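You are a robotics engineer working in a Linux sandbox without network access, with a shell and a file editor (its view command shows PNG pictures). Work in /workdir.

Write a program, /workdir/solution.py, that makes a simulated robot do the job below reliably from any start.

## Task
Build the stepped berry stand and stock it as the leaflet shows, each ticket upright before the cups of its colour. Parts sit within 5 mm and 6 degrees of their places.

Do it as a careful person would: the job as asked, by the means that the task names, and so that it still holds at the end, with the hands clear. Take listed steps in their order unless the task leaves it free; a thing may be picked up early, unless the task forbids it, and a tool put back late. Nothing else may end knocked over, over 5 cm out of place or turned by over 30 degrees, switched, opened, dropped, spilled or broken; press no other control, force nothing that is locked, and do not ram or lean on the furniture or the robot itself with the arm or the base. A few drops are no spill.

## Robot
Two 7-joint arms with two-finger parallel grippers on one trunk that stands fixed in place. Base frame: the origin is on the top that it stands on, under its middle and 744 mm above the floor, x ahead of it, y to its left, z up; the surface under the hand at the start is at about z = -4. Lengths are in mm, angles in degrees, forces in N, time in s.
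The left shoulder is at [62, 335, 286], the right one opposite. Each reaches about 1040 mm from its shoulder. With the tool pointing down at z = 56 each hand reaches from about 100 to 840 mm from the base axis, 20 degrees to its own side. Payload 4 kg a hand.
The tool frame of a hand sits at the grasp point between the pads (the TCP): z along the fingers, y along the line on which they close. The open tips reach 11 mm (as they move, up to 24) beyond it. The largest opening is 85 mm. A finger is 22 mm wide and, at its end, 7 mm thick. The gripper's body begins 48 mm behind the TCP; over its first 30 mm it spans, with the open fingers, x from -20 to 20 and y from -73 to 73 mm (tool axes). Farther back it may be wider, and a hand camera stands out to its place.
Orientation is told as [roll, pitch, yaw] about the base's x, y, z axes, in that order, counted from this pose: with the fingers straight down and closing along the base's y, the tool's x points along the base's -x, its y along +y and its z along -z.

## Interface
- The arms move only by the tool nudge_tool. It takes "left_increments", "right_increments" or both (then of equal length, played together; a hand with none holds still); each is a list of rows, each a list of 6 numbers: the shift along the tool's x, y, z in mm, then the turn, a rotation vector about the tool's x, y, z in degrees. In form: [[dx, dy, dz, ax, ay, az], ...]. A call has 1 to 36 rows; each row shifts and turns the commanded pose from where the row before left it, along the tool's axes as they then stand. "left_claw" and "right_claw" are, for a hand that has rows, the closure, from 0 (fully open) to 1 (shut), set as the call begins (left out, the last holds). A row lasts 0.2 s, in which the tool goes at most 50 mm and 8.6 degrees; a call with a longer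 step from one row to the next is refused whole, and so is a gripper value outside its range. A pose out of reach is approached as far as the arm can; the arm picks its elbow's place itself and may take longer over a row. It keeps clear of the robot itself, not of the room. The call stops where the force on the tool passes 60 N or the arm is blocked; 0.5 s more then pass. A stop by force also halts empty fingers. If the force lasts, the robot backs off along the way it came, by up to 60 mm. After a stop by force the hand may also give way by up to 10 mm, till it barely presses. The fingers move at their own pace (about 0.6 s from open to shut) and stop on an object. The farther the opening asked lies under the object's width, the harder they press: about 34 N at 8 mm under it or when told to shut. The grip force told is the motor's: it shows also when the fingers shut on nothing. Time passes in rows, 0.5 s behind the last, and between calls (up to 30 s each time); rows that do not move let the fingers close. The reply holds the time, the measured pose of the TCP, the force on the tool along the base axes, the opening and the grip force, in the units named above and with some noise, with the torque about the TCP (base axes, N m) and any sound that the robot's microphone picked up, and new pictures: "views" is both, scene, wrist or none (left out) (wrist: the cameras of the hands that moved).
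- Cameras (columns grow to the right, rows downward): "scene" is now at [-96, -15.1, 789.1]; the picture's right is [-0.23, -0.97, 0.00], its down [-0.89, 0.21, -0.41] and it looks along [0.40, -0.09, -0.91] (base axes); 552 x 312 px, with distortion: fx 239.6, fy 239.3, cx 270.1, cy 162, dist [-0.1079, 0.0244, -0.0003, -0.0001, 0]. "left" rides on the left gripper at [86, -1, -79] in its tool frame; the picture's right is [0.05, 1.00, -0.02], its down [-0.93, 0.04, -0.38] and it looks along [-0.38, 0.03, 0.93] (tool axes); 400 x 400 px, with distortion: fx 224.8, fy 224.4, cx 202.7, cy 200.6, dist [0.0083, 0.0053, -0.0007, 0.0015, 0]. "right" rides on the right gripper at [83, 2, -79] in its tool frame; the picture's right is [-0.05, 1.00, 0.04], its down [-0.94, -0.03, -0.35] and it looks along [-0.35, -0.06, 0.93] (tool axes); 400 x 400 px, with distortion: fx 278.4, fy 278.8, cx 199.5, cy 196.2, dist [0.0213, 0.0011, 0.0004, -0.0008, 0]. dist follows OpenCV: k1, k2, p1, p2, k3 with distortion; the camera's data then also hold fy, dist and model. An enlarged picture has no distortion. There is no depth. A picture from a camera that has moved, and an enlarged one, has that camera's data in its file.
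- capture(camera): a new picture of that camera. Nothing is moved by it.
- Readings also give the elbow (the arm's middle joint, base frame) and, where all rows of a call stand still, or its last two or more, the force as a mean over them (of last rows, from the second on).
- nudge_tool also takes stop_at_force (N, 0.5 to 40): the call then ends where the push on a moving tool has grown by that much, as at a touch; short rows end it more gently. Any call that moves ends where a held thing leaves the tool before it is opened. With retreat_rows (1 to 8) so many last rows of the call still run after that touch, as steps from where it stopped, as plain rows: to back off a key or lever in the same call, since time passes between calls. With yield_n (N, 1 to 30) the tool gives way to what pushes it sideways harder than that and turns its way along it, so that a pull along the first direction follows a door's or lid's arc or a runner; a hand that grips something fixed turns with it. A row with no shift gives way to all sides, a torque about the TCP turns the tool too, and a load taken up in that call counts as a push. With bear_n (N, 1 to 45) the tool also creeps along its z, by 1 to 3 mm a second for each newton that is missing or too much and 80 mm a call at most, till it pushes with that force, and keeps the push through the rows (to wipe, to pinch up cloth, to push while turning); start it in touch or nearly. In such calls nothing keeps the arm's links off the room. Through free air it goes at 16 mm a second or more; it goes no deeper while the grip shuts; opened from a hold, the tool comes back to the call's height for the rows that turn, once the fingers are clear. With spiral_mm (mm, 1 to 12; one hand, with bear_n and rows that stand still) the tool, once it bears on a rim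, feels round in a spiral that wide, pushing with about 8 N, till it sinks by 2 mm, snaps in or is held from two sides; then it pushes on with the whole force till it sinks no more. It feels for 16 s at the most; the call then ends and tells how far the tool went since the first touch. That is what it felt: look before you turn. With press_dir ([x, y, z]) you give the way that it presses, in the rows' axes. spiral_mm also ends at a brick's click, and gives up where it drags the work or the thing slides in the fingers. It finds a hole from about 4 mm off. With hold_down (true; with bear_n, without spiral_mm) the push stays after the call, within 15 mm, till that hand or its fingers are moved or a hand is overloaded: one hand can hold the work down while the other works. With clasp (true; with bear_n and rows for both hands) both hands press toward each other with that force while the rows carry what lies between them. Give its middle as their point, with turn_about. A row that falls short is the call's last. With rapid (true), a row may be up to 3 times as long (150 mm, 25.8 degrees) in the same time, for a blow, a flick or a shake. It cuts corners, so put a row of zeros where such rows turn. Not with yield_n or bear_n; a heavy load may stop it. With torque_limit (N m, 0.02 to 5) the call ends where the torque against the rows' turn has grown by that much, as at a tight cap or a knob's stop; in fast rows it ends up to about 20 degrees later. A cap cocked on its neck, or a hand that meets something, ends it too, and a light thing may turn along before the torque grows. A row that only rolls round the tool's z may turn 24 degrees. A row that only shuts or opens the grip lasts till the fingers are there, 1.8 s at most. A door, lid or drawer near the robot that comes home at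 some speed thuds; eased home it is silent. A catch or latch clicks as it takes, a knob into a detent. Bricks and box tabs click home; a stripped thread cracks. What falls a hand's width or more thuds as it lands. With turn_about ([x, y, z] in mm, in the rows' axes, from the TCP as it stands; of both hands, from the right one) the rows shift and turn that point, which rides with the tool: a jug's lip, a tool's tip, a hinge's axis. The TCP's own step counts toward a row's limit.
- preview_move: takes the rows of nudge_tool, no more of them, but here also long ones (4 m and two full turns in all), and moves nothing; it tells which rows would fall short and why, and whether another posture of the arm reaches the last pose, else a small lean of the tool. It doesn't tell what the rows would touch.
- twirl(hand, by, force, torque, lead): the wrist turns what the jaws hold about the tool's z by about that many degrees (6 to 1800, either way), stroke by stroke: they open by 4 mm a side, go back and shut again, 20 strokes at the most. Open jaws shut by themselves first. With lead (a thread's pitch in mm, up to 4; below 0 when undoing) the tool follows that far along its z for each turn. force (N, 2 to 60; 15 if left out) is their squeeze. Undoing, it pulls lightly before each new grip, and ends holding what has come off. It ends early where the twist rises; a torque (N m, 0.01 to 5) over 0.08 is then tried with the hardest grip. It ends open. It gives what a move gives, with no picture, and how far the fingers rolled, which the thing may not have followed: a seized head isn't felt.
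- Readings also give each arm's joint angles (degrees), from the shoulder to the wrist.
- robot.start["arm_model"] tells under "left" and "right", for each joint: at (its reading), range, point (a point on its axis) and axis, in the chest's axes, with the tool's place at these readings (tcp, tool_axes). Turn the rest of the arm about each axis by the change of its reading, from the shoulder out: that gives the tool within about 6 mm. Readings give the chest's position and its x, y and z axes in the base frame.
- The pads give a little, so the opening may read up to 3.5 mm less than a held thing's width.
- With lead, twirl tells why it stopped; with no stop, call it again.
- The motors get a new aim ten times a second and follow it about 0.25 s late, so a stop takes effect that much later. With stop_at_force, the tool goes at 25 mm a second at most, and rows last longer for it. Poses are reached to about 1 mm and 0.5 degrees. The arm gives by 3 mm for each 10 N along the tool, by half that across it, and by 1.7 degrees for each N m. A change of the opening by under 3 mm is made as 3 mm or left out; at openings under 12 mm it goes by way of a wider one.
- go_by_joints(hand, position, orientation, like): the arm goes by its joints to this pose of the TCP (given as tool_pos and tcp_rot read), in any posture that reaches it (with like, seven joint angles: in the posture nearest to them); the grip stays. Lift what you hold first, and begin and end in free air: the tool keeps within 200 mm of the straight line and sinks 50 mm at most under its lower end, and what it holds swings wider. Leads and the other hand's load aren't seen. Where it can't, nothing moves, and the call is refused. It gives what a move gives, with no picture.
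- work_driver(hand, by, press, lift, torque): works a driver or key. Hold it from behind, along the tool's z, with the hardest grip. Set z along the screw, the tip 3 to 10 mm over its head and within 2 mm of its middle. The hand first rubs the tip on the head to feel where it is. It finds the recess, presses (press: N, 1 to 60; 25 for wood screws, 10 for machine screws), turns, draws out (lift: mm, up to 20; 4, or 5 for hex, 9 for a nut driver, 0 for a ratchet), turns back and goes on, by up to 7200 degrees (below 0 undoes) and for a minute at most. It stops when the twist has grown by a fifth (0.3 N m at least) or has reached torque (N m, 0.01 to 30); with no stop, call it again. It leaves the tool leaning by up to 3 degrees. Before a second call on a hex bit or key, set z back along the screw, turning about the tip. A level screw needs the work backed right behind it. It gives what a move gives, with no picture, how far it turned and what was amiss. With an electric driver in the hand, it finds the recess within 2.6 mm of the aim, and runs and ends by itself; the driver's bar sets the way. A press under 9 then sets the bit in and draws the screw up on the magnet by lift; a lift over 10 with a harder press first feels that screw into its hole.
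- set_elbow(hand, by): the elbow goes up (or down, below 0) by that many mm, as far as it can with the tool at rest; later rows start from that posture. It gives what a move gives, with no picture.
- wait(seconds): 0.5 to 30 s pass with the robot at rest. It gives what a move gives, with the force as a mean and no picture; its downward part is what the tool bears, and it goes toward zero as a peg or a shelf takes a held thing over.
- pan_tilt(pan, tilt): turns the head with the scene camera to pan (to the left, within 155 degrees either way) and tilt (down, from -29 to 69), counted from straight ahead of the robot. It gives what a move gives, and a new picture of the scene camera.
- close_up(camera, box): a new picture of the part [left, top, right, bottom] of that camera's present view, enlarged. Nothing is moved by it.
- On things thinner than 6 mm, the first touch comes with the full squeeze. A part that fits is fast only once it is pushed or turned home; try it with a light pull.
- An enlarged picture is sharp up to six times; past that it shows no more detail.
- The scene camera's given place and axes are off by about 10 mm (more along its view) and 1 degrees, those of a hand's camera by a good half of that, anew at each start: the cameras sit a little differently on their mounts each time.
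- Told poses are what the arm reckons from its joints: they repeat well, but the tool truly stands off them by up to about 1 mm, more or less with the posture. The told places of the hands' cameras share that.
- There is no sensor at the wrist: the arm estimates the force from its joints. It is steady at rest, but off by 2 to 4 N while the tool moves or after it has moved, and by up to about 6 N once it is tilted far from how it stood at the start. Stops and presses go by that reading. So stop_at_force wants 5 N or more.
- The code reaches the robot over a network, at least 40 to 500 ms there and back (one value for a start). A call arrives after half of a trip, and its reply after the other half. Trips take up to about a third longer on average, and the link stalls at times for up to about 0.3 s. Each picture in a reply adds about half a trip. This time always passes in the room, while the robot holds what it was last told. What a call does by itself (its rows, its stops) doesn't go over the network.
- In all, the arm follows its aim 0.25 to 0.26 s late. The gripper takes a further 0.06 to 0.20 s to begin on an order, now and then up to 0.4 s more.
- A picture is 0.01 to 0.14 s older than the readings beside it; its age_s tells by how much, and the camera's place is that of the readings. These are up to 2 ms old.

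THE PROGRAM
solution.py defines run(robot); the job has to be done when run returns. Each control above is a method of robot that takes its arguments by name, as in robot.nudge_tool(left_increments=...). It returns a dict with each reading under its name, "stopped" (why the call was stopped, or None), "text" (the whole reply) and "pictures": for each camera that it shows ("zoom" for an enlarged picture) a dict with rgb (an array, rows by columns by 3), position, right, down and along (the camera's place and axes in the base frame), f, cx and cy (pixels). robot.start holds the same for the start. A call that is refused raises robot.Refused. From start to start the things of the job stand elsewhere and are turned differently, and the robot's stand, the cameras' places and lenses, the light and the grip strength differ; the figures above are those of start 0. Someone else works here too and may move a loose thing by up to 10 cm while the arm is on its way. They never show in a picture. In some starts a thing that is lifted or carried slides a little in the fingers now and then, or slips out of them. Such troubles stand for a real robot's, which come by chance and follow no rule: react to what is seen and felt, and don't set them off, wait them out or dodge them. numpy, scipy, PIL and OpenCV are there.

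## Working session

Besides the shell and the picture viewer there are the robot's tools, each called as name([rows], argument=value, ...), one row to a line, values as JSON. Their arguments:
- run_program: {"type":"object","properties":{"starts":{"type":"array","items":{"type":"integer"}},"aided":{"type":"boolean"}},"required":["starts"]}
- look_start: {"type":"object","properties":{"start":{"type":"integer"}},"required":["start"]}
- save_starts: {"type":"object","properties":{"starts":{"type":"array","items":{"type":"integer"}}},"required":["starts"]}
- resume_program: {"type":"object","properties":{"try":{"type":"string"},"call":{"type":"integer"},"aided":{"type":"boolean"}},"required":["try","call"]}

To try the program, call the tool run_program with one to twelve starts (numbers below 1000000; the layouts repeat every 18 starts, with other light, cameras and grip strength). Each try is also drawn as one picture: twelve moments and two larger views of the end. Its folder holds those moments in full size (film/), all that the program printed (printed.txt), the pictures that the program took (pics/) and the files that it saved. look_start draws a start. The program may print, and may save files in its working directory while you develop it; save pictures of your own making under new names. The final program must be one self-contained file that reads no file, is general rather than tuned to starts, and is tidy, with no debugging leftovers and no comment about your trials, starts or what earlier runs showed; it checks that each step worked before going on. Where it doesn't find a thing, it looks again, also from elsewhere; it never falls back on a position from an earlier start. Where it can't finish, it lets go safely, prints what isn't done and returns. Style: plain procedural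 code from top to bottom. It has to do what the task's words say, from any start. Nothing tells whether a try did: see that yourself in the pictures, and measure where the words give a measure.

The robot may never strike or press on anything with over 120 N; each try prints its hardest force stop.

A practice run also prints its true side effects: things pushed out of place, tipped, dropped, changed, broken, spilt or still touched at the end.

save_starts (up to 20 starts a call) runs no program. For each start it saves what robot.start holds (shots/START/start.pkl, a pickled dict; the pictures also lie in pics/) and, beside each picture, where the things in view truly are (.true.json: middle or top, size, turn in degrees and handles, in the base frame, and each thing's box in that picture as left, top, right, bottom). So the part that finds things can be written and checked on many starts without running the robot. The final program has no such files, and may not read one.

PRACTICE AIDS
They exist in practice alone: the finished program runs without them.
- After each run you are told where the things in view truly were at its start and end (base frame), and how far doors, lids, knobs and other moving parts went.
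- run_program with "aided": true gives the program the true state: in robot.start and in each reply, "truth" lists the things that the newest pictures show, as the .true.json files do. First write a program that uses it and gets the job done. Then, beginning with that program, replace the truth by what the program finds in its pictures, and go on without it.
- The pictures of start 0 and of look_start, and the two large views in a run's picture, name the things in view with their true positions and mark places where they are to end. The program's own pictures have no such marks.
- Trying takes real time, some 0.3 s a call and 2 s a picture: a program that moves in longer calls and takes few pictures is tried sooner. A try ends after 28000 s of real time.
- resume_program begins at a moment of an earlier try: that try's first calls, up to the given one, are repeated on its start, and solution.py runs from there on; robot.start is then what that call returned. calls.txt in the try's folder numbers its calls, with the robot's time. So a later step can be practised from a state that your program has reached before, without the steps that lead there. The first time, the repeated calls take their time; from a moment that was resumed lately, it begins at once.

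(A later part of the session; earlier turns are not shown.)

```bash
cd /workdir && wc -l src/*.py && cat src/75_move_parts.py
```

```text
    75 src/00_head.py
   148 src/10_geom.py
   229 src/20_shapes.py
    71 src/25_clear.py
   118 src/30_see.py
   237 src/40_act.py
   269 src/50_find.py
   139 src/60_survey.py
   157 src/70_plan.py
   226 src/72_check.py
   247 src/75_move_parts.py
   102 src/78_recover.py
    88 src/80_world.py
  2106 total
# ---------------------------------------------------------------- picking and placing

def take_hold(w, hand, thing, grip):
    w.held[hand], w.hold[hand] = thing, inverse(tool_of(w, hand)) @ thing.pose
    w.grasp[hand] = SimpleNamespace(release=grip.release, hold=w.hold[hand], origin=thing.pose, slid=False,
                                    edge_on=thing.kind in THIN and grip.width < 20, evidence=0.05, false_alarms=0)


def let_go(w, hand):
    """Opens the fingers a little, draws them back and opens them fully."""
    set_fingers(w, hand, w.grasp[hand].release)
    w.held[hand] = None
    glide(w, hand, tool_of(w, hand) @ shift(z=-60), 12)
    set_fingers(w, hand, 85)


def raise_load(w, hand, goal, pace, rest=1):
    nudge(w, hand, np.vstack([rows_between(tool_of(w, hand), goal, pace), np.zeros((rest, 6))]))
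    check_hold(w, hand)
    if gap(tool_of(w, hand), goal)[0] > 3:
        glide(w, hand, goal, pace)


def close_in(w, hand, thing, on_thing):
    """Takes the tool by sight and feel to a pose that is given in the thing's frame."""
    check_loose(w, snap(w, hand), thing)
    if feel(w, hand, thing.pose @ on_thing, 5):
        raise Trouble(f"the fingers met something beside the {thing.name}")


def last_look(w, hand, thing):
    """Updates the place of the thing between the fingers; returns the view."""
    view = snap(w, hand)
    pose, support = refine(w, [view], thing, thing.pose, [1.5, 1.5, 0.3, 0.1, 0.1, 1], [4, 3, 2, 2])
    if support > TRUST[thing.kind]:
        thing.pose = pose
    return view


def slide_on(w, hand, goal):
    """Pushes the narrowed fingers down over a cup's lid, anew where they catch; tells whether they got there."""
    glide(w, hand, shift(z=28) @ goal, 3)
    return any(not feel(w, hand, goal, 1.2, 13) or gap(tool_of(w, hand), goal)[0] < 3 for _ in range(3))


def lifts_cup(w, hand, cup, grip, least):
    """Tells whether the cup comes along, held with the least force or more, when the fingers are raised a little."""
    view, tool, rim = last_look(w, hand, cup), tool_of(w, hand), CUP.rim * w.scale * Z
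    cup.pose = shift(*-tool[:3, 1] * apply(inverse(tool) @ cup.pose, rim)[1]) @ cup.pose
    take_hold(w, hand, cup, grip)
    grasp = w.grasp[hand]
    grasp.imprint = imprint(w, view, cup)
    raise_load(w, hand, shift(z=6) @ tool, 6, 5)
    if length(apply(w.hold[hand], rim) - apply(grasp.hold, rim)) < 2 and grip_force(w, hand) >= least:
        return True
    glide(w, hand, tool, 3)
    w.held[hand], cup.pose = None, grasp.origin
    return False


def grip_cup(w, hand, cup, grip, on_cup):
    """Slides the fingers, set a little too narrow, down over the lid: jaws that close on the thin cup can crush it.

    The squeeze is raised while cups are held weakly and lowered where the fingers stick. Tells whether the cup is held.
    """
    squeeze = w.squeeze[hand]
    for attempt in range(4):
        close_in(w, hand, cup, shift(*30 * cup.pose[2, :3]) @ on_cup)
        set_fingers(w, hand, grip.width - squeeze.now)
        check_loose(w, snap(w, hand), cup)
        passed = slide_on(w, hand, cup.pose @ on_cup)
        print("  wedge", round(squeeze.now, 1), round(grip.width - w.reading[hand + "_width"], 1), w.reading[hand + "_grip_force"], not passed)  # DEV
        if not passed:
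            squeeze.now = squeeze.most = max(squeeze.now - 0.6, 1.8)
        elif feels_load(w, hand) and lifts_cup(w, hand, cup, grip, 1.2 * (squeeze.now < squeeze.most - 0.3 and attempt < 2)):
            squeeze.now = min(squeeze.now + np.clip(1 - w.reading[hand + "_grip_force"] / 2.6, -0.5, 0.5), squeeze.most)
            return True
        else:
            squeeze.most = min(max(squeeze.most, squeeze.now + 0.4), CUP_SQUEEZE.most + 0.8)
            squeeze.now = min(squeeze.now + 0.8, squeeze.most)
        set_fingers(w, hand, grip.opening)
        glide(w, hand, shift(z=32) @ cup.pose @ on_cup, 8)
    return False


def pinch(w, hand, opening):
    """Closes the fingers bit by bit until they press lightly; they take no short steps, so each starts from wider apart."""
    for opening in opening - 0.12 * np.arange(30):
        set_fingers(w, hand, opening + 3.6)
        set_fingers(w, hand, opening)
        if grip_force(w, hand) > 1.5:
            break


def grip_board(w, hand, thing, grip, on_thing):
    """Grips firmly, but a ticket only lightly where it is taken edge to edge; tells whether the fingers hold it."""
    for short in (28, 0):
        close_in(w, hand, thing, on_thing @ shift(z=-short))
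    last_look(w, hand, thing)
    if thing.kind == "ticket" and grip.width > 20:
        set_fingers(w, hand, grip.width + 4)
        feel(w, hand, shift(z=-4) @ tool_of(w, hand), 1)
        pinch(w, hand, grip.width + 0.8)
    else:
        set_fingers(w, hand, grip.width - np.interp(w.strength, STRENGTHS, SQUEEZE))
    print("  grip", round(w.reading[hand + "_width"] - grip.width, 1), w.reading[hand + "_grip_force"])  # DEV
    if w.reading[hand + "_width"] < grip.width + 2.5 and feels_load(w, hand):
        take_hold(w, hand, thing, grip)
    return w.held[hand] is thing


def pick(w, plan):
    thing, hand = plan.thing, plan.hand
    print(thing.name, hand, "cost", round(plan.cost, 1), "lean", round(180 - tilt_of(plan.tool)), thing.pose[:3, 3])  # DEV
    on_thing = inverse(thing.pose) @ plan.tool
    thing.misses[hand] += 1
    travel(w, other_hand(hand), PARKED)
    travel(w, hand, plan.joints)
    view = snap(w, hand)
    check_loose(w, view, thing)
    check_neighbours(w, view, thing, thing.pose[:3, 3])
    try:
        glide(w, hand, thing.pose @ on_thing @ shift(z=-60), 10, plan.grip.opening)
        if not (grip_cup if thing.kind == "cup" else grip_board)(w, hand, thing, plan.grip, on_thing):
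            raise Trouble(f"the fingers did not get hold of the {thing.name}")
    except Trouble:
        if not w.held[hand]:
            set_fingers(w, hand, plan.grip.opening)
            glide(w, hand, plan.tool @ shift(z=-HOVER), 12)
        raise
    origin = w.grasp[hand].origin
    if thing.sunk and gap(thing.rack, origin)[0] < 8:
        thing.rack = shift(*origin[:2, 3], thing.rack[2, 3]) @ turn(Z, yaw_of(origin))
    thing.sunk = 0
    raise_load(w, hand, shift(z=LIFT) @ origin @ inverse(w.grasp[hand].hold), 8)


def carry_over(w, hand, targets):
    """Takes the held thing above the handiest of the targets; returns that target and the view from there."""
    thing, grasp = w.held[hand], w.grasp[hand]
    for _ in range(4):
        if grasp.slid:
            measure_slide(w, hand)
        cost, tool, joints = best_approach(w, hand, thing, targets @ inverse(w.hold[hand]), grasp.release, False)
        if cost == np.inf:
            raise Trouble(f"the {thing.name} cannot be set down as it is held")
        target = tool @ w.hold[hand]
        travel(w, hand, joints)
        view = check_hold(w, hand)
        if not grasp.slid and max(gap(tool @ w.hold[hand], target)) < 8:
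            break
    return target, view


def goals_of(thing, seated_pose):
    """The poses in which the thing may be let go into its seat."""
    return seated_pose @ shift(z=LET_GO[thing.kind]) @ likenesses(thing)


def insert(w, hand, base, seat):
    """Sets the held thing into a seat of the base; returns the seat turned the way in which the thing went in."""
    thing, grasp = w.held[hand], w.grasp[hand]
    entry, free = ENTRY[thing.kind] * w.scale, LET_GO[thing.kind]
    for attempt, (x, y) in enumerate(PROBES):
        grasp.slid |= attempt == 2 and grasp.edge_on
        if attempt == 0 or grasp.slid:
            target, view = carry_over(w, hand, goals_of(thing, base.pose @ seat))
            seat = inverse(base.pose) @ target @ shift(z=-free)
            if base is w.plinth:
                watch_stand(w, view)
        glide(w, hand, base.pose @ seat @ shift(x, y, entry + 10) @ inverse(w.hold[hand]), 8)
        check_base(w, check_hold(w, hand), base)
        if grasp.slid and attempt % 3 < 2:
            continue
        tool = base.pose @ seat @ shift(x, y) @ inverse(w.hold[hand])
        for height in (6, 3):
            glide(w, hand, shift(z=entry + height) @ tool, 4)
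        feel(w, hand, shift(z=free - 1) @ tool, 2.5)
        check_hold(w, hand)
        distance, angle = misfit(thing, thing.pose, base.pose @ seat @ shift(z=free))
        print("  in", d6(base.pose @ seat, thing.pose))  # DEV
        if distance < 0.42 * (entry - free) and angle < (5 if thing.colour else 2.5):
            let_go(w, hand)
            thing.pose = base.pose @ seat
            return seat
        glide(w, hand, shift(z=8) @ tool_of(w, hand), 4)
    raise Trouble(f"the {thing.name} did not go into its seat")


def put_down(w, hand, rests):
    """Sets the held thing down in one of the poses."""
    thing = w.held[hand]
    rest, view = carry_over(w, hand, rests)
    check_neighbours(w, view, thing, rest[:3, 3])
    if any(gap(rest, slot)[0] < 1 for slot in free_slots(w, thing)):
        insert(w, hand, new_thing("slot", rest), np.eye(4))
        thing.sunk = RACK.depth
        return
    glide(w, hand, shift(z=30) @ rest @ inverse(w.hold[hand]), 8)
    check_hold(w, hand)
    glide(w, hand, shift(z=20) @ rest @ inverse(w.hold[hand]), 6)
    feel(w, hand, shift(z=-1.5) @ rest @ inverse(w.hold[hand]), 2.5)
    let_go(w, hand)
    thing.pose = rest
    if thing.kind == "ticket" and 5 < tilt_of(rest) < 20:
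        thing.sunk = RACK.depth
        check_lean(w, thing)


def fetch(w, name, seat):
    """Picks up a thing of that name so that it can be set into the seat, by way of a rest if need be; returns the hand."""
    choice = [thing for thing in loose(w) if thing.name == name and thing.pose is not None]
    if not choice:
        raise Trouble(f"no {name} was found")
    goals, options = goals_of(choice[0], w.plinth.pose @ seat), grips(w, choice[0])
    strays = [thing for thing in choice if thing.last_seen is not None]
    for _ in range(4):
        for things in (strays, choice):
            plan = direct = plan_transfer(w, things, options, goals)
            for thing in things:
                plan = plan or plan_relay(w, thing, options, goals)
            if plan:
                break
        if not plan:
            break
        pick(w, plan)
        if direct:
            return plan.hand
        put_down(w, plan.hand, plan.target[None])
    raise Trouble(f"no {name} can be taken to its seat")


def set_aside(w, hand):
    """Puts the held thing in a safe place, or else back where it was."""
    thing, grasp = w.held[hand], w.grasp[hand]
    back_off(w, hand)
    rests = next(rest_choices(w, thing))
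    reachable = len(rests) and best_approach(w, hand, thing, rests @ inverse(w.hold[hand]), grasp.release, False)[0] < np.inf
    put_down(w, hand, rests if reachable else grasp.origin[None])


def lower_here(w, hand):
    thing = w.held[hand]
    feel(w, hand, shift(z=w.table - heights(w, thing, thing.pose)[0]) @ tool_of(w, hand), 5)
    let_go(w, hand)
```

```bash
cd /workdir && cat src/00_head.py && cat src/80_world.py && cat dev/build.sh dev/quiet.py
```

```text
"""Builds the stepped berry stand and stocks it as the leaflet shows.

Lengths are in mm and angles in degrees. A pose is a 4 x 4 matrix in the base frame.
"""
from functools import cache
from types import SimpleNamespace

import cv2
import numpy as np
from scipy import ndimage
from scipy.sparse.csgraph import dijkstra
from scipy.spatial.transform import Rotation

HANDS = ("left", "right")
CAMERAS = HANDS + ("scene",)
X, Y, Z = np.eye(3)
DOWN = np.diag([-1.0, 1.0, -1.0, 1.0])
PARKED = np.array([0.0, -22.0, 0.0, 80.0, 0.0, 65.0, 0.0])
ALOFT = np.array([0.0, -5.0, 0.0, 85.0, 0.0, 100.0, 0.0])  # out of the way with a load
HOVER, LIFT = 100, 75  # how far off the tool waits before a grip, and how high it lifts
SPARES, SLACK = (15, 7), 8.5  # how much wider than a thing the fingers open to take it and to leave it
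ALL_ROUND = ((0, 20), (-70, -15), (70, -15))  # spins and leans of a hand that looks a thing over
ON_TABLE, ANYHOW = [7, 7, 0.3, 0.1, 0.1, 5], [14, 14, 14, 12, 12, 8]  # leeway of a fit along and about x, y and z

# Proportions of the kit; its size is measured. A part's origin is the middle of its foot, x runs along it.
# The plinth's ticket rail lies toward -y, a side's highest step toward +x.
PLINTH = SimpleNamespace(length=288, width=240, height=21.8, groove_x=123.2, groove_y=10.9, groove_length=198,
                         groove_width=12.85, rail_y=-108.5, rail_length=218.6, rail_width=17.8, rail_top=33.8, pitch=73.55,
                         slot_length=57.25, slot_width=4.85, groove_floor=4, slot_floor=22)
SIDE = SimpleNamespace(run=65.45, thickness=11.9, low=37.7, rise=31.7, peg_radius=3.9, peg_shoulder=13.5, peg_height=16)
TREAD = SimpleNamespace(length=274, width=53.6, height=12.9, hole_x=123.1, hole_radius=4.4, pitch=73.4, pocket_radius=19.75,
                        pocket_floor=4)
TICKET = SimpleNamespace(length=55.55, thickness=3.97, height=39.7)
CUP = SimpleNamespace(foot_radius=17.4, neck_radius=22.6, neck=43.5, rim_radius=23.7, rim=45.8, mouth_radius=21.7, height=65.3)
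RACK = SimpleNamespace(floor=4, depth=16, bar_top=12, bar_width=35.8)
LEAFLET = SimpleNamespace(width=438, height=310, slope=60)
# How far under a board's width the fingers close, for a weak and for a strong gripper (its force in N when shut).
STRENGTHS, SQUEEZE = (30, 45), (8, 6)
# How far under a cup's width the fingers are set at first, and at most.
CUP_SQUEEZE = SimpleNamespace(now=3.5, most=4.7)
# How deep a part's seat is, and how far above the seat's floor it is let go.
ENTRY = {"side": 18, "tread": 16, "cup": 9, "ticket": 12}
LET_GO = {"side": 0, "tread": 0, "cup": 0, "ticket": 4}
# Offsets at which a part is tried in its seat, one after the other.
PROBES = ((0, 0), (0, 0), (0, 0), (1.4, 0), (-1.4, 0), (0, 0.8), (0, -0.8),
          (1.2, 1), (-1.2, -1), (1.2, -1), (-1.2, 1), (2.8, 0), (-2.8, 0))
# Turns about its x in which a part lies on the table, and in which it may lean on something.
LYING = {"side": (0, 90, -90), "tread": (0, 90, 180), "cup": (0, 82), "ticket": (0, 90)}
LEANING = {"side": (30, -30, 60, -60), "tread": (30, 60), "cup": (40, 120), "ticket": (30, 60)}
# Share of its outline that a picture has to show for a part to count as seen where it is expected, and as found elsewhere.
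TRUST = {"side": 0.45, "tread": 0.8, "cup": 0.4, "ticket": 0.5}
FOUND = {"plinth": 0.7, "side": 0.7, "tread": 0.84, "cup": 0.56, "ticket": 0.72}
THIN = ("side", "ticket")

# Weights of red, green and blue that rise across an edge toward the named surface.
BRIGHT = np.array([0.33, 0.34, 0.33])
WOODEN = np.array([1.0, 0.0, -1.0])
CHALKY = np.array([0.0, 0.3, 0.7])
COLOURS = {"red": np.array([0.8, -0.8, 0.0]), "green": np.array([-0.7, 1.5, -0.8]), "blue": np.array([-0.6, -0.5, 1.1])}
# Hue, its leeway and the least saturation of a paint, in the plane of log(red / green) and log(green / blue).
PAINTS = {"wood": (46, 34, 0.12), "red": (-6, 24, 0.35), "green": (118, 34, 0.18), "blue": (-110, 32, 0.15)}


class Trouble(Exception):
    """A step did not work out."""


class Refusal(Trouble):
    """The robot refused a call."""


def varied(record, **changes):
    return SimpleNamespace(**{**vars(record), **changes})


# ---------------------------------------------------------------- the job

def new_world(robot):
    start = robot.start
    w = SimpleNamespace(robot=robot, reading=start, arms={hand: read_arm(start, hand) for hand in HANDS},
                        head=camera_pose(start["pictures"]["scene"]), balance=dict.fromkeys(CAMERAS, np.ones(3)),
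                        held=dict.fromkeys(HANDS), hold={}, grasp={}, strength=0.0, stand_lost=False,
                        squeeze={hand: varied(CUP_SQUEEZE) for hand in HANDS}, random=np.random.default_rng(0))
    w.cameras = {camera: {**picture, "rgb": None, "size": np.array(picture["rgb"].shape[1::-1])}
                 for camera, picture in start["pictures"].items()}
    w.mount = {hand: inverse(tool_of(w, hand)) @ camera_pose(start["pictures"][hand]) for hand in HANDS}
    return w


def open_steps(w):
    """Names and seats of the parts that the stand still lacks, in the leaflet's order."""
    p = PLINTH
    rows = [(p.groove_y + (i - 1) * SIDE.run, p.groove_floor + SIDE.low + i * SIDE.rise) for i in range(3)]
    steps = [("side", (i * p.groove_x, p.groove_y, p.groove_floor), 90) for i in (-1, 1)]
    steps += [("tread", (0, y, z), 0) for y, z in rows]
    steps += [(f"{colour} cup", (i * TREAD.pitch, y, z + TREAD.pocket_floor), 0)
              for i, colour in enumerate(w.columns, -1) for y, z in rows]
    steps += [(f"{colour} ticket", (i * p.pitch, p.rail_y, p.slot_floor), 0) for i, colour in enumerate(w.columns, -1)]
    steps = [(name, shift(*w.scale * np.array(place)) @ turn(Z, yaw)) for name, place, yaw in steps]
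    return [(name, seat) for name, seat in steps if not any(gap(seat, thing.seat)[0] < 1 for thing in seated(w))]


def do_step(w, name, seat):
    hand = next((hand for hand in HANDS if w.held[hand]), None) or fetch(w, name, seat)
    thing = w.held[hand]
    thing.seat = insert(w, hand, w.plinth, seat)
    view = snap(w, hand)
    check_base(w, view, w.plinth)
    if not check_seat(w, [view], thing):
        raise Trouble(f"the {thing.name} is not in its seat")


def build(w):
    """Works through the steps, trying each again after a mishap; tells whether the stand passed the last look."""
    failures, most_seated = 0, 0
    while failures < 10:
        checkpoint(w)  # DEV
        try:
            if failures:
                clear_hands(w)
                for hand in HANDS:
                    if w.held[hand] and failures > 1 and not w.stand_lost:
                        set_aside(w, hand)
                if failures % 3 == 0 and seated(w) and not any(w.held.values()) and not w.stand_lost:
                    inspect_stand(w)
            if open_steps(w):
                recover(w, open_steps(w)[0][0])
            if open_steps(w):
                do_step(w, *open_steps(w)[0])
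            else:
                inspect_stand(w)
                if not open_steps(w):
                    return True
                failures += 1
        except Trouble as trouble:
            print(f"TROUBLE: {trouble}.")
            failures += 1
        if len(seated(w)) > most_seated:
            failures, most_seated = 0, len(seated(w))
    return False


def give_up(w):
    """Puts down what the hands hold, if need be on whatever is below, and takes the hands away."""
    for hand in HANDS:
        for way in (set_aside, lower_here, clear_hand):
            try:
                if w.held[hand] or way is clear_hand:
                    way(w, hand)
            except Trouble as trouble:
                print(f"On freeing the {hand} hand: {trouble}.")


def run(robot):
    w = new_world(robot)
    if not survey(w):
        give_up(w)
        print("Not done: nothing has been built, because the table could not be surveyed.")
    elif build(w):
        print("The stand is built and stocked.")
    else:
        give_up(w)
        print("Not done:", ", ".join(name for name, _ in open_steps(w)) or "the last look at the stand")
#!/bin/bash
cd /workdir
cat src/*.py "$@" > solution.py
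python3 -m py_compile solution.py
import builtins, pickle, time
_W = []
def print(*a, **k):
    with open('log.txt', 'a') as f:
        builtins.print(*a, file=f, **k)
np.set_printoptions(precision=2, suppress=True, linewidth=200)
_snap, _call, _N, _C = snap, call, [0], [0]
TRUTH = {}
def call(w, control, **a):
    _C[0] += 1
    j0 = control == 'go_by_joints' and joints_of(w, a['hand'])
    try:
        r = _call(w, control, **a)
    except Refusal as e:
        print('   [%d] WHY' % _C[0], str(e)[:230]); raise
    if control == 'go_by_joints' and (r['stopped'] or np.abs(joints_of(w, a['hand']) - a['like']).max() > 8 or length(tool_of(w, a['hand'])[:3, 3] - a['position']) > 5):
        print('   [%d] ODD' % _C[0], a['hand'], j0, np.array(a['like']), joints_of(w, a['hand']), np.array(a['position']), tool_of(w, a['hand'])[:3, 3], joints_of(w, other_hand(a['hand'])), r['text'].split('clock')[0][:300])
    if r.get('truth'): TRUTH['last'] = r['truth']
    if r.get('stopped'): print('   [%d] %s stopped: %s' % (_C[0], control, r['stopped'][:90]))
    if control != 'close_up' and ('sound' in r['text'] or 'hear' in r['text']): print('   [%d] SOUND' % _C[0], [l for l in r['text'].split('\n') if 'sound' in l or 'hear' in l])
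    return r
def state(w):
    d = {k: v for k, v in vars(w).items() if k != 'robot'}
    d['reading'] = {k: v for k, v in w.reading.items() if k != 'pictures'}
    return d
def snap(w, camera, box=None):
    v = _snap(w, camera, box)
    d = state(w)
    d['things'] = [SimpleNamespace(**{k: x for k, x in vars(t).items() if k not in ('edges', 'spots', 'core', 'blocks')}) for t in w.things]
    d['held'] = {h: next((i for i, t in enumerate(w.things) if t is w.held[h]), None) for h in HANDS}
    d.pop('plinth'); d.pop('steps', None)
    pickle.dump(({**vars(v), 'image': cv2.imencode('.png', np.clip(v.image, 0, 255).astype(np.uint8))[1]}, d), open('v%04d.pkl' % _C[0], 'wb'))
    return v
def checkpoint(w):
    pickle.dump(state(w), open('w%04d.pkl' % _C[0], 'wb'))
    print('== call', _C[0], 'clock', w.reading['clock'], 'cpu', round(time.process_time()))
def d6(a, b):
    e = inverse(a) @ b
    return np.r_[e[:3, 3], rotation_vector(e)]

_glide = glide
def glide(w, hand, goal, *a, **k):
    j0, t0 = joints_of(w, hand), tool_of(w, hand)
    try:
        return _glide(w, hand, goal, *a, **k)
    except Trouble:
        print('   GLIDE', _C[0], 'wanted', d6(t0, goal), 'miss', d6(goal, tool_of(w, hand)), j0, joints_of(w, hand), w.reading['text'].split('\n')[0][:200])
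        raise

def lost(w, hand):
    snap(w, 'scene')
    print('LOST', [(t['name'], t['centre'], t['tilt']) for t in call(w, 'capture', camera='scene').get('truth', []) if t['tilt']])
```

```bash
cd /workdir && cat src/40_act.py && cat dev/x3.py dev/x_load.py dev/x_oval.py
```

```text
# ---------------------------------------------------------------- moving

def call(w, control, **arguments):
    try:
        reply = getattr(w.robot, control)(**arguments)
    except w.robot.Refused as refusal:
        raise Refusal(f"{control} was refused: {refusal}") from None
    if "left_tool_pos" in reply:
        w.reading = reply
        for hand, thing in w.held.items():
            if thing:
                thing.pose = tool_of(w, hand) @ w.hold[hand]
    return reply


def tool_of(w, hand):
    roll, pitch, yaw = w.reading[hand + "_tcp_rot"]
    return shift(*w.reading[hand + "_tool_pos"]) @ turn(Z, yaw) @ turn(Y, pitch) @ turn(X, roll) @ DOWN


def joints_of(w, hand):
    return np.array(w.reading[hand + "_joint angles"])


def nudge(w, hand, rows, opening=None, **options):
    if opening is not None:
        options[hand + "_claw"] = float(np.clip(1 - opening / 85, 0, 1))
    return call(w, "nudge_tool", **{hand + "_increments": np.asarray(rows, float).tolist()}, **options)


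def set_fingers(w, hand, opening):
    return nudge(w, hand, np.zeros((3, 6)), opening)[hand + "_width"]


def grip_force(w, hand):
    """The fingers' force; a small one is lost in the noise of a single reading."""
    forces = [w.reading[hand + "_grip_force"]]
    while len(forces) < (8 if max(forces) > 0.24 else 3) and forces[0] < 2.5:
        forces.append(call(w, "wait", seconds=0.5)[hand + "_grip_force"])
    return np.mean(forces)


def rows_between(start, goal, pace):
    distance, angle = gap(start, goal)
    count = min(34, int(max(distance / pace, angle / min(8.0, pace))) + 1)
    poses = np.array([between(start, goal, i / count) for i in range(count + 1)])
    steps = inverse(poses[:-1]) @ poses[1:]
    return np.c_[steps[:, :3, 3], rotation_vector(steps)]


def glide(w, hand, goal, pace=25, opening=None):
    """Moves the tool along a straight line and lets it settle."""
    reply = nudge(w, hand, np.vstack([rows_between(tool_of(w, hand), goal, pace), np.zeros((1, 6))]), opening)
    distance, angle = gap(tool_of(w, hand), goal)
    if reply["stopped"] or distance > 8 or angle > 3:
        raise Trouble(reply["stopped"] or f"the {hand} hand fell short")


def feel(w, hand, goal, pace, force=8):
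    """Moves the tool along a straight line until it touches something; tells whether it did."""
    rows = np.vstack([rows_between(tool_of(w, hand), goal, pace), np.zeros((1, 6))])
    return bool(nudge(w, hand, rows, stop_at_force=force)["stopped"])


def carried_balls(w, hand):
    blocks = hand_blocks(w.reading[hand + "_width"])
    if w.held[hand]:
        blocks = np.vstack([blocks, moved(w.held[hand].blocks, w.hold[hand], w.scale)])
    return beads(blocks, 14)


def posture_room(w, hand, joints):
    """Clearance of the whole arm with its load; the limbs need more of it than the hand."""
    skip = [w.held[hand]]
    return np.minimum(hand_room(w, hand, chain(w.arms[hand], joints)[0], carried_balls(w, hand), skip),
                      limb_room(w, hand, joints, skip) - 5)


def route(w, hand, goal, detour):
    """Postures to pass on a clear way to the goal posture."""
    arm, start = w.arms[hand], joints_of(w, hand)
    ends = np.array([start, goal])
    end_tools, end_room = chain(arm, ends)[0], np.minimum(posture_room(w, hand, ends), 25)
    nodes = [ends]
    for way in (np.array([Z, Z]), unit(Z - 2 * end_tools[:, :3, 2])):
        joints = ends
        for rise in (50, 100, 150, 200):
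            tools = end_tools.copy()
            tools[:, :3, 3] += rise * way
            joints, reached = follow(arm, joints, tools)
            nodes.append(joints[reached])
    for share in (0, 0.33, 0.67, 1):
        first, *_, last = start + (goal - start) * share
        nodes += [[[first * keep, lean, 0, bend, 0, 180 - lean - bend, last]]
                  for keep in (1, 0.6) for lean, bend in ((-12, 115), (8, 100), (3, 86), (25, 70))]
    nodes.append((start + goal) / 2 + w.random.normal(size=(40, 7)) * [30, 20, 30, 20, 20, 25, 40] + [0, -10, 0, -10, 0, 10, 0])
    nodes = np.vstack(nodes)
    nodes = nodes[(np.arange(len(nodes)) < 2) | (joint_room(arm, nodes) > 3) & (posture_room(w, hand, nodes) > end_room.min() - 2)]
    costs = np.abs(nodes[:, None] - nodes).max(-1) + 0.3 * length(nodes[:, None] - nodes) + 25
    if detour:
        costs *= w.random.uniform(1, 2, costs.shape) * costs / 100
        costs[0, 1] = costs[1, 0] = np.inf
    checked = set()
    for _ in range(400):
        before = dijkstra(costs, indices=1, return_predecessors=True)[1]
        if before[0] < 0:
            break
        path = [0]
        while path[-1] != 1:
            path.append(before[path[-1]])
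        legs = [leg for leg in zip(path, path[1:]) if leg not in checked]
        if not legs:
            return nodes[path[1:]]
        for a, b in legs:
            joints = np.linspace(nodes[a], nodes[b], int(length(nodes[a] - nodes[b]) / 3) + 8)
            tools = chain(arm, joints)[0]
            away = length(tools[:, None, :3, 3] - end_tools[:, :3, 3])
            checked.add((a, b))
            if (posture_room(w, hand, joints) < np.minimum((end_room - 3 + away / 10).min(1), 22)).any():
                costs[a, b] = costs[b, a] = np.inf
    raise Trouble(f"no clear way for the {hand} arm")


def travel(w, hand, goal):
    """Takes the arm to a posture, by another way if the robot refuses the first."""
    if np.abs(joints_of(w, hand) - goal).max() < 1.5:
        return
    for detour in (False, True, True):
        try:
            for joints in route(w, hand, goal, detour):
                tool = chain(w.arms[hand], joints)[0][0]
                reply = call(w, "go_by_joints", hand=hand, position=tool[:3, 3].tolist(), like=joints.tolist(),
                             orientation=Rotation.from_matrix((tool @ DOWN)[:3, :3]).as_euler("xyz", degrees=True).tolist())
                if reply["stopped"] or gap(tool_of(w, hand), tool)[0] > 10:
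                    raise Trouble(reply["stopped"] or f"the {hand} arm fell short")
        except Refusal:
            print("REFUSED", joints_of(w, hand), joints)  # DEV
            continue
        call(w, "wait", seconds=0.5)
        return
    raise Trouble(f"the {hand} arm was refused every way")


def best_postures(w, hand, paths, skip=()):
    """For each row of tool poses, the best posture in which to begin it and its cost (infinite if there is none)."""
    arm, swivels = w.arms[hand], np.array([0, 14, -14, 28, -28, 44, -44, 60, -60, 80, -80])
    poses = np.repeat(paths, len(swivels), 0)
    first, usable = postures(arm, poses[:, 0], np.tile(swivels, len(paths)))
    cost = np.where(usable, np.tile((swivels / 60) ** 2, len(paths)) + (first[:, 0] / 115) ** 6, np.inf)
    joints, worst, reserve = first.copy(), np.zeros(len(first)), 2 * (w.held[hand] is None)
    for i in range(paths.shape[1]):
        alive = np.flatnonzero(np.isfinite(cost))
        if not len(alive):
            break
        joints[alive], reached = follow(arm, joints[alive], poses[alive, i])
        slack, room = joint_room(arm, joints[alive]), limb_room(w, hand, joints[alive], skip)
        cost[alive[~reached | (slack < 1 + reserve) | (room < 10 + reserve)]] = np.inf
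        strain = (np.maximum(1 - slack / 16, 0) ** 2 + np.maximum(1 - room / 50, 0) ** 2
                  + 0.3 * np.maximum(1 - np.abs(joints[alive, 5]) / 20, 0) ** 2)
        worst[alive] = np.maximum(worst[alive], 5 * strain)
    cost = (cost + worst).reshape(len(paths), -1)
    return first.reshape(len(paths), -1, 7)[np.arange(len(paths)), cost.argmin(1)], cost.min(1)


def visit(w, hand, tools, costs=0.0):
    """Takes the tool to whichever of the poses suits the arm best."""
    joints, strain = best_postures(w, hand, tools[:, None], [w.held[hand]])
    strain += costs + np.abs(joints - joints_of(w, hand)).max(1) / 200
    strain[hand_room(w, hand, tools, carried_balls(w, hand), [w.held[hand]]) < 22] = np.inf
    if not np.isfinite(strain.min()):
        raise Trouble(f"the {hand} hand cannot get there")
    travel(w, hand, joints[strain.argmin()])


def back_off(w, hand):
    """Raises the hand a little, as far as that goes."""
    tool = tool_of(w, hand)
    if tool[2, 3] < 200:
        nudge(w, hand, rows_between(tool, shift(z=LIFT) @ tool, 15))


# ---------------------------------------------------------------- taking pictures

def camera_pose(picture):
    pose = shift(*picture["position"])
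    pose[:3, :3] = Rotation.from_matrix(np.c_[picture["right"], picture["down"], picture["along"]]).as_matrix()
    return pose


def snap(w, camera, box=None):
    """An undistorted view, white balanced, with the robot's shape at that moment."""
    box = [int(value) for value in ([0, 0, *w.cameras[camera]["size"]] if box is None else box)]
    picture = call(w, "close_up", camera=camera, box=box)["pictures"]["zoom"]
    return SimpleNamespace(camera=camera, pose=camera_pose(picture), focal=picture["f"],
                           middle=np.array([picture["cx"], picture["cy"]]), maps={},
                           image=(picture["rgb"] * w.balance[camera]).astype(np.float32),
                           robot=np.vstack([arm_blocks(w, "left"), arm_blocks(w, "right"), mast_blocks()[:-1]]))


def snap_at(w, camera, points):
    """An enlarged view that frames the points as far as the camera sees them."""
    data = w.cameras[camera]
    pose = w.head if camera == "scene" else tool_of(w, camera) @ w.mount[camera]
    seen = apply(inverse(pose @ twist(w.correction[camera])), points)
    flat = np.clip(seen[:, :2] / np.maximum(seen[:, 2:], 1), -1.5, 1.5)
    radius = (flat ** 2).sum(1, keepdims=True)
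    size, (first, second) = data["size"], data.get("dist", (0, 0))[:2]
    pixels = np.clip(flat * (1 + first * radius + second * radius ** 2) * data["f"] + [data["cx"], data["cy"]], 0, size)
    span = size * np.clip((np.ptp(pixels, axis=0) / size).max(), 0.22, 1)
    corner = np.clip((pixels.min(0) + pixels.max(0) - span) / 2, 0, size - span)
    return snap(w, camera, np.r_[corner, corner + span])


def turn_head(w, pan, tilt):
    w.head = camera_pose(call(w, "pan_tilt", pan=float(pan), tilt=float(tilt))["pictures"]["scene"])


def stitched(tiles):
    """One view from enlarged views that were taken from the same place."""
    focal = tiles[0].focal
    middle = np.max([tile.middle * focal / tile.focal for tile in tiles], 0)
    size = middle + np.max([(tile.image.shape[1::-1] - tile.middle) * focal / tile.focal for tile in tiles], 0)
    total = 0
    for tile in tiles:
        zoom = focal / tile.focal
        weight = np.outer(*[np.hanning(count) for count in tile.image.shape[:2]])[..., None] ** 2 + 1e-6
        total += cv2.warpAffine((np.dstack([tile.image, np.ones_like(weight)]) * weight).astype(np.float32),
                                np.c_[zoom * np.eye(2), middle - zoom * tile.middle], tuple(size.astype(int)))
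    return varied(tiles[0], middle=middle, image=total[..., :3] / np.maximum(total[..., 3:], 1e-12))


def panorama(w):
    size = w.cameras["scene"]["size"]
    corners = [np.array([x, y]) for y in (0, 0.32, 0.64) for x in (0, 0.32, 0.64)]
    return stitched([snap(w, "scene", np.r_[corner * size, (corner + 0.36) * size]) for corner in corners])


def any_world(robot):
    w = loaded_world(robot)
    if w is None:
        w = new_world(robot); survey(w); checkpoint(w)
    return w
def run(robot):
    w = any_world(robot); W = 47.4 * w.scale; P = builtins.print
    S = {h: nudge(w, h, np.zeros((12, 6)), 0)[h + "_grip_force"] for h in HANDS}
    n = 0
    for i, hand, cup, rel in each_cup(w):
        try:
            o0 = oval(w, hand, cup)[0]; F = []; G = []; stops = 0; under = 3.4
            while len(F) < 18:
                glide(w, hand, shift(*cup.pose[:3, 3]) @ rel, 8)
                for k in range(9):
                    set_fingers(w, hand, W - under + 3.7)
                    r = nudge(w, hand, np.zeros((3, 6)), W - under)
                    F.append(r[hand + '_grip_force']); G.append(W - r[hand + '_width'])
                    if r['stopped']: stops += 1; break
                set_fingers(w, hand, W + 12); glide(w, hand, shift(z=30) @ tool_of(w, hand), 8)
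                o = oval(w, hand, cup)[0]
                if o - o0 > 2.5: break
            P('%s%d n%d F%.1f/%.1f stops %d oval %.1f' % (hand[0], S[hand], len(F), np.mean(F[:5]), np.mean(G[:5]), stops, o - o0), end=' | ')
        except Trouble as e:
            print('T', e)
        n += 1
        if n == 4: break
import glob, json
def loaded_world(robot):
    best, fresh = None, new_world(robot)
    for r in [r for r in glob.glob('/workdir/runs/04[3]_*') + glob.glob('/workdir/runs/0[5-9]*') if glob.glob(r + '/w0*.pkl') and glob.glob(r + '/film.png')] + ['/workdir/runs/020_start1', '/workdir/runs/020_start3', '/workdir/runs/035_start74', '/workdir/runs/035_start72']:
        w = SimpleNamespace(**pickle.load(open(sorted(glob.glob(r + '/w0*.pkl'))[0], 'rb')))
        e = length(w.mount['left'][:3, 3] - fresh.mount['left'][:3, 3])
        if best is None or e < best[0]: best = (e, w, r)
    w = best[1]
    if best[0] > 0.25: return None
    for k in ('robot', 'reading', 'arms', 'head', 'cameras', 'mount', 'held', 'hold', 'grasp', 'random', 'stand_lost', 'squeeze'): setattr(w, k, getattr(fresh, k))
    w.things = [varied(new_thing(t.kind, t.pose, t.colour), sunk=t.sunk, rack=getattr(t, 'rack', None)) for t in w.things]; w.plinth = w.things[0]
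    print(best[2], round(best[0], 1), w.strength)
    return w
def rec(**k):
    with open('rec.txt', 'a') as f: f.write(json.dumps({a: round(float(b), 2) if not isinstance(b, str) else b for a, b in k.items()}) + '\n')
def each_cup(w, depth=16, leans=(0, 12, -12)):
    cups = [t for t in w.things if t.kind == 'cup']; last = 'right'; s = w.scale
    clear_hands(w)
    for i, cup in enumerate(cups):
        opts = []
        for l in leans:
            g = new_grip(s * (CUP.rim - 1) * Z, 2 * s * CUP.rim_radius, depth, np.eye(4), l, 0)
            opts += [(best_approach(w, h, cup, cup.pose @ likenesses(cup) @ g.pose, g.width + 15, True), h, g) for h in HANDS]
        (c, tool, joints), hand, g = min(opts, key=lambda o: o[0][0] + o[2].cost + 2 * (o[1] != last))
        if c == np.inf: continue
        last = hand
        try:
            travel(w, other_hand(hand), PARKED); travel(w, hand, joints)
            rel = shift(*-cup.pose[:3, 3]) @ tool
            check_loose(w, snap(w, hand), cup)
            glide(w, hand, shift(z=30) @ shift(*cup.pose[:3, 3]) @ rel, 10, g.width + 12)
            yield i, hand, cup, rel
        except Trouble as e:
            print('T', e)
        set_fingers(w, hand, g.width + 12); back_off(w, hand)
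def oval(w, hand, cup):
    v = snap(w, hand); tool = tool_of(w, hand)
    pose = shift(*locate(w, v, cup, [3, 3, .3, .1, .1, .01])[0][:3, 3]) @ turn(Z, bearing(*tool[:2, 1]) - 90)
    e = visible_edges(w, v, cup, pose); M = lens_of(w, v) @ sized(pose, w.scale)
    x, _, s = fit([(v, e)], lambda p: [M @ shift(p[0], p[1]) @ np.diag([1 - p[2] / 47.4, 1 - p[3] / 47.4, 1, 1])], [3, 3, 1, 5], [8, 6, 4, 3, 2, 2])
    cup.pose = pose @ shift(x[0], x[1])
    return round(x[3], 1), round(s[0], 2)
```

```bash
cd /workdir && grep -l twirl dev/* runs/*/calls.txt 2>/dev/null | head; ls dev; cat src/70_plan.py
```

```text
dev/x_cup3.py
dev/x_cup4.py
runs/018_start3/calls.txt
runs/018_start6/calls.txt
runs/039_start1/calls.txt
runs/039_start79/calls.txt
build.sh
c1.py
e1.py
e10.py
e2.py
e3.py
e4.py
e5.py
e6.py
e7.py
e8.py
e9.py
ed.py
g.sh
geo.py
geo2.py
h1.py
h2.py
h3.py
kin0.py
lg.sh
lint.py
mont.py
off.py
ortho.py
p1.py
q1.py
q2.py
q3.py
q4.py
quiet.py
rec.py
rect0.py
s1.py
s2.py
s3.py
s4.py
s5.py
s6.py
t0.py
t1.py
t2.py
t3.py
t4.py
t5.py
tries.py
v0.py
v1.py
v2.py
v3.py
v4.py
v5.py
v6.py
v7.py
wl.sh
x1.py
x2.py
x3.py
x_base.py
x_cup.py
x_cup2.py
x_cup3.py
x_cup4.py
x_cup5.py
x_cup6.py
x_cup7.py
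x_load.py
x_oval.py
x_rel.py
x_res.py
x_truth.py
# ---------------------------------------------------------------- planning a transfer

def new_grip(point, width, depth, facing, lean, cost):
    """A way to hold a thing: the pads close on the point, and their tips reach the depth beyond it.

    Unleaned, the hand comes down the z of the facing pose and closes along its y.
    """
    pose = shift(*point) @ facing @ turn(Y, lean) @ DOWN @ shift(z=depth - tip_reach(width))
    return SimpleNamespace(pose=pose, width=width, release=min(width + SLACK, 85), cost=cost + (lean / 16) ** 2)


def low_grip(point, width, above, facing, lean, cost):
    """A grip on a flat thing in which the tips stay just above the point on its underside."""
    return new_grip(point + (above + 11 * abs(np.sin(np.radians(lean)))) * facing[:3, 2], width, 0, facing, lean, cost)


def grips(w, thing):
    """The ways to hold the thing, cheapest first; the dearest ones serve when it has fallen over."""
    s, plain, leans = w.scale, np.eye(4), np.array([0, 12, -12, 24, -24, 36, -36, 48, -48])
    spins = turn(Z, [0, 180])
    if thing.kind == "cup":
        found = [new_grip(s * (CUP.rim - 1) * Z, 2 * s * CUP.rim_radius, depth, plain, lean, (16 - depth) / 2)
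                 for depth in (16, 12) for lean in [*leans, 58, -58, 68, -68, 82, -82]]
    elif thing.kind == "side":
        found = [new_grip(s * np.array([6, 0, z]), s * SIDE.thickness, 14, spin, lean, (z - 50) / 20 + 3 * i)
                 for z in (50, 56) for i, spin in enumerate(spins) for lean in leans]
        found += [low_grip(s * np.array([x, face * SIDE.thickness / 2, top / 2]), s * top, 1.5, turn(X, 90 * face) @ spin, lean, cost)
                  for x, top, cost in ((-12, SIDE.low + SIDE.rise, 10), (-40, SIDE.low, 14))
                  for face in (-1, 1) for spin in spins for lean in leans]
    elif thing.kind == "tread":
        found = [low_grip(x * X, s * TREAD.width, 2.5, plain, lean, abs(x) / 10 + abs(lean) / 12)
                 for x in (0, 25, -25, 50, -50, 75, -75, 100, -100) for lean in leans]
        found += [low_grip(s * np.array([x, 0, TREAD.height]), s * TREAD.width, 1.5, turn(X, 180), lean, 10 + abs(x) / 10)
                  for x in (0, 60) for lean in (0, 25, 45)]
        found += [new_grip(s * np.array([x, 14, TREAD.height / 2]), s * TREAD.height, 14, turn(X, -90) @ spin, lean, 10)
                  for x in (-37, 37) for spin in spins for lean in (0, 25, 45)]
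    else:
        # A ticket is held by its faces, near the end that is farther from the camera, so that the knuckles pass between the cups.
        found = [new_grip([x * s, 0, s * TICKET.height - 5], s * TICKET.thickness, 7, plain, lean, abs(x - 17) / 10)
                 for x in (17, 22, 8, -17) for lean in leans]
        flat, underside = turn(X, -90), -s * TICKET.thickness / 2
        found += [low_grip(np.array([0, underside, 27 * s]), s * TICKET.length, 0.7, flat @ turn(Z, -90) @ spin, lean, 30)
                  for spin in spins for lean in [*leans, 60]]
        found += [low_grip(np.array([0, underside, s * TICKET.height / 2]), s * TICKET.height, 0.7, flat @ spin, 0, 32)
                  for spin in spins]
    body, fitting = moved(thing.blocks, plain, s), []
    for grip in found:
        balls = beads(hand_blocks(grip.width)[:5], 8)
        if clearance(apply(grip.pose, balls[:, :3])[None], balls[:, 3], body)[0] > 3:
            fitting += [varied(grip, hand=hand, opening=min(grip.width + spare, 85), cost=grip.cost + 5 * i)
                        for i, spare in enumerate(SPARES) for hand in HANDS]
    return sorted(fitting, key=lambda grip: grip.cost)


def best_approach(w, hand, thing, tools, opening, picking):
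    """Cost, tool pose and first posture of the best of several ways to pick or place the thing, the other arm being parked."""
    w = varied(w, reading={**w.reading, other_hand(hand) + "_joint angles": PARKED})
    balls, lowered = beads(hand_blocks(opening), 6), varied(w, table=w.table - 12)
    back, up = tools @ shift(z=-HOVER if picking else -60), shift(z=LIFT) @ tools
    above = apply(tools, balls[:, :3])[..., 2] - balls[:, 3] - w.table
    # Only the finger tips may come close to the table, and a plan leaves room for a load that sits a little askew.
    room = (above[:, balls[:, 2] < -20].min(1) - 6 * (w.held[hand] is None)) * (above.min(1) > 0) * (tools[:, 2, 2] < 0)
    for poses in (tools, tools @ shift(z=-15), tools @ shift(z=-35), tools @ shift(z=-60), back, shift(z=LIFT / 2) @ tools, up):
        alive = room > 1
        if alive.any():
            room[alive] = np.minimum(room[alive], hand_room(lowered, hand, poses[alive], balls, [thing]))
    alive = room > 1
    if not alive.any():
        return np.inf, None, None
    paths = np.stack([back, (back + tools) / 2, tools, (tools + up) / 2, up], 1)[alive]
    joints, cost = best_postures(w, hand, paths if picking else paths[:, ::-1], [thing])
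    cost += 6 * np.maximum(1 - room[alive] / 12, 0) ** 2 + (joints[:, 6] / 200) ** 2
    return cost.min(), tools[alive][cost.argmin()], joints[cost.argmin()]


def best_pick(w, thing, grip):
    return best_approach(w, grip.hand, thing, thing.pose @ likenesses(thing) @ grip.pose, grip.opening, True)


def best_place(w, thing, grip, targets):
    return best_approach(w, grip.hand, thing, targets @ grip.pose, grip.release, False)


def plan_transfer(w, things, options, targets):
    """The thing and the grip with which one of the targets is reached most easily, or None."""
    best = None
    for grip in options:
        for thing in things:
            limit = best.cost if best else np.inf
            cost = grip.cost + thing.misses[grip.hand] * w.random.uniform(1, 4)
            cost += 0.5 * (np.abs(joints_of(w, other_hand(grip.hand)) - PARKED).max() > 10)
            if cost < limit:
                effort, tool, joints = best_pick(w, thing, grip)
                cost += effort
            if cost < limit:
                effort, end, _ = best_place(w, thing, grip, targets)
                cost += effort
            if cost < limit:
                best = SimpleNamespace(thing=thing, hand=grip.hand, grip=grip, cost=cost, tool=tool, joints=joints,
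                                       target=end @ inverse(grip.pose))
    return best


def free_rests(w, thing, turned):
    """Poses in which the thing, so turned, can rest on a free part of the table: the best few for each direction."""
    places = grid([120, -480], [600, 481], 30, w.table)
    blocks = np.vstack([surroundings(w, [thing])[1:], mast_blocks(), own_column(w, "left"), own_column(w, "right")])
    balls = beads(moved(thing.blocks, resting(w, thing, turned), w.scale), 20)
    rests = [np.empty((0, 4, 4))]
    for yaw in turn(Z, np.arange(0, 360, 30)):
        poses = np.array([shift(*place) for place in places]) @ yaw
        room = clearance(apply(poses, balls[:, :3]), balls[:, 3], blocks)
        best = np.argsort(length(places - 340 * X) / 15 - np.minimum(room, 55) + w.random.uniform(0, 8, len(room)))[:4]
        rests.append(poses[best[room[best] > 18]] @ resting(w, thing, turned))
    return np.concatenate(rests)


def free_slots(w, thing):
    """Poses in which the thing, if it is a ticket, can stand in the rack."""
    tickets = [other for other in w.things if other.kind == thing.kind == "ticket"]
    taken = [other.pose for other in tickets if other is not thing and other.pose is not None]
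    return np.reshape([other.rack @ likenesses(thing) for other in tickets
                       if other.rack is not None and all(gap(other.rack, pose)[0] > 45 for pose in taken)], (-1, 4, 4))


def rest_choices(w, thing):
    """Groups of poses in which the thing can be put down, the safest first: in a rack, upright, on end, as it lies."""
    if thing.kind == "ticket":
        yield free_slots(w, thing)
        yield np.reshape([side.rack @ shift(x) @ turn(X, lean) @ likenesses(thing) for side in w.things for x in (-60, 0, 60)
                          for lean in (-12, 12) if side.kind == "side" and side.rack is not None], (-1, 4, 4))
    for angle in {"side": (0, 90), "tread": (0, 90, -90)}.get(thing.kind, [0]):
        yield free_rests(w, thing, turn(Y, angle))
    lying = np.concatenate([turn(X, tilt) @ likenesses(thing) for tilt in LYING[thing.kind]])
    yield free_rests(w, thing, lying[np.argmax(lying[:, 2, :3] @ thing.pose[2, :3])])


def plan_relay(w, thing, options, goals):
    """A transfer of the thing to a rest from which it can be taken to a goal or at least to a safer rest; or None."""
    without = varied(w, things=[other for other in w.things if other is not thing])
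    first = [grip for grip in options if best_pick(w, thing, grip)[0] < np.inf]
    final = [grip for grip in options if best_place(w, thing, grip, goals)[0] < np.inf]
    stages = [(final, goals)]
    for rests in rest_choices(w, thing) if first and final else ():
        untried = rests
        for _ in range(8):
            plan = len(untried) and plan_transfer(w, [thing], first, untried)
            if not plan:
                break
            if any(plan_transfer(without, [varied(thing, pose=plan.target)], *stage) for stage in stages):
                return plan
            untried = untried[[max(gap(rest, plan.target)) > 20 for rest in untried]]
        if len(untried) and tilt_of(thing.pose) > 20:
            stages.append(([grip for grip in options if best_place(w, thing, grip, untried[:12])[0] < np.inf], untried))
    return None
```

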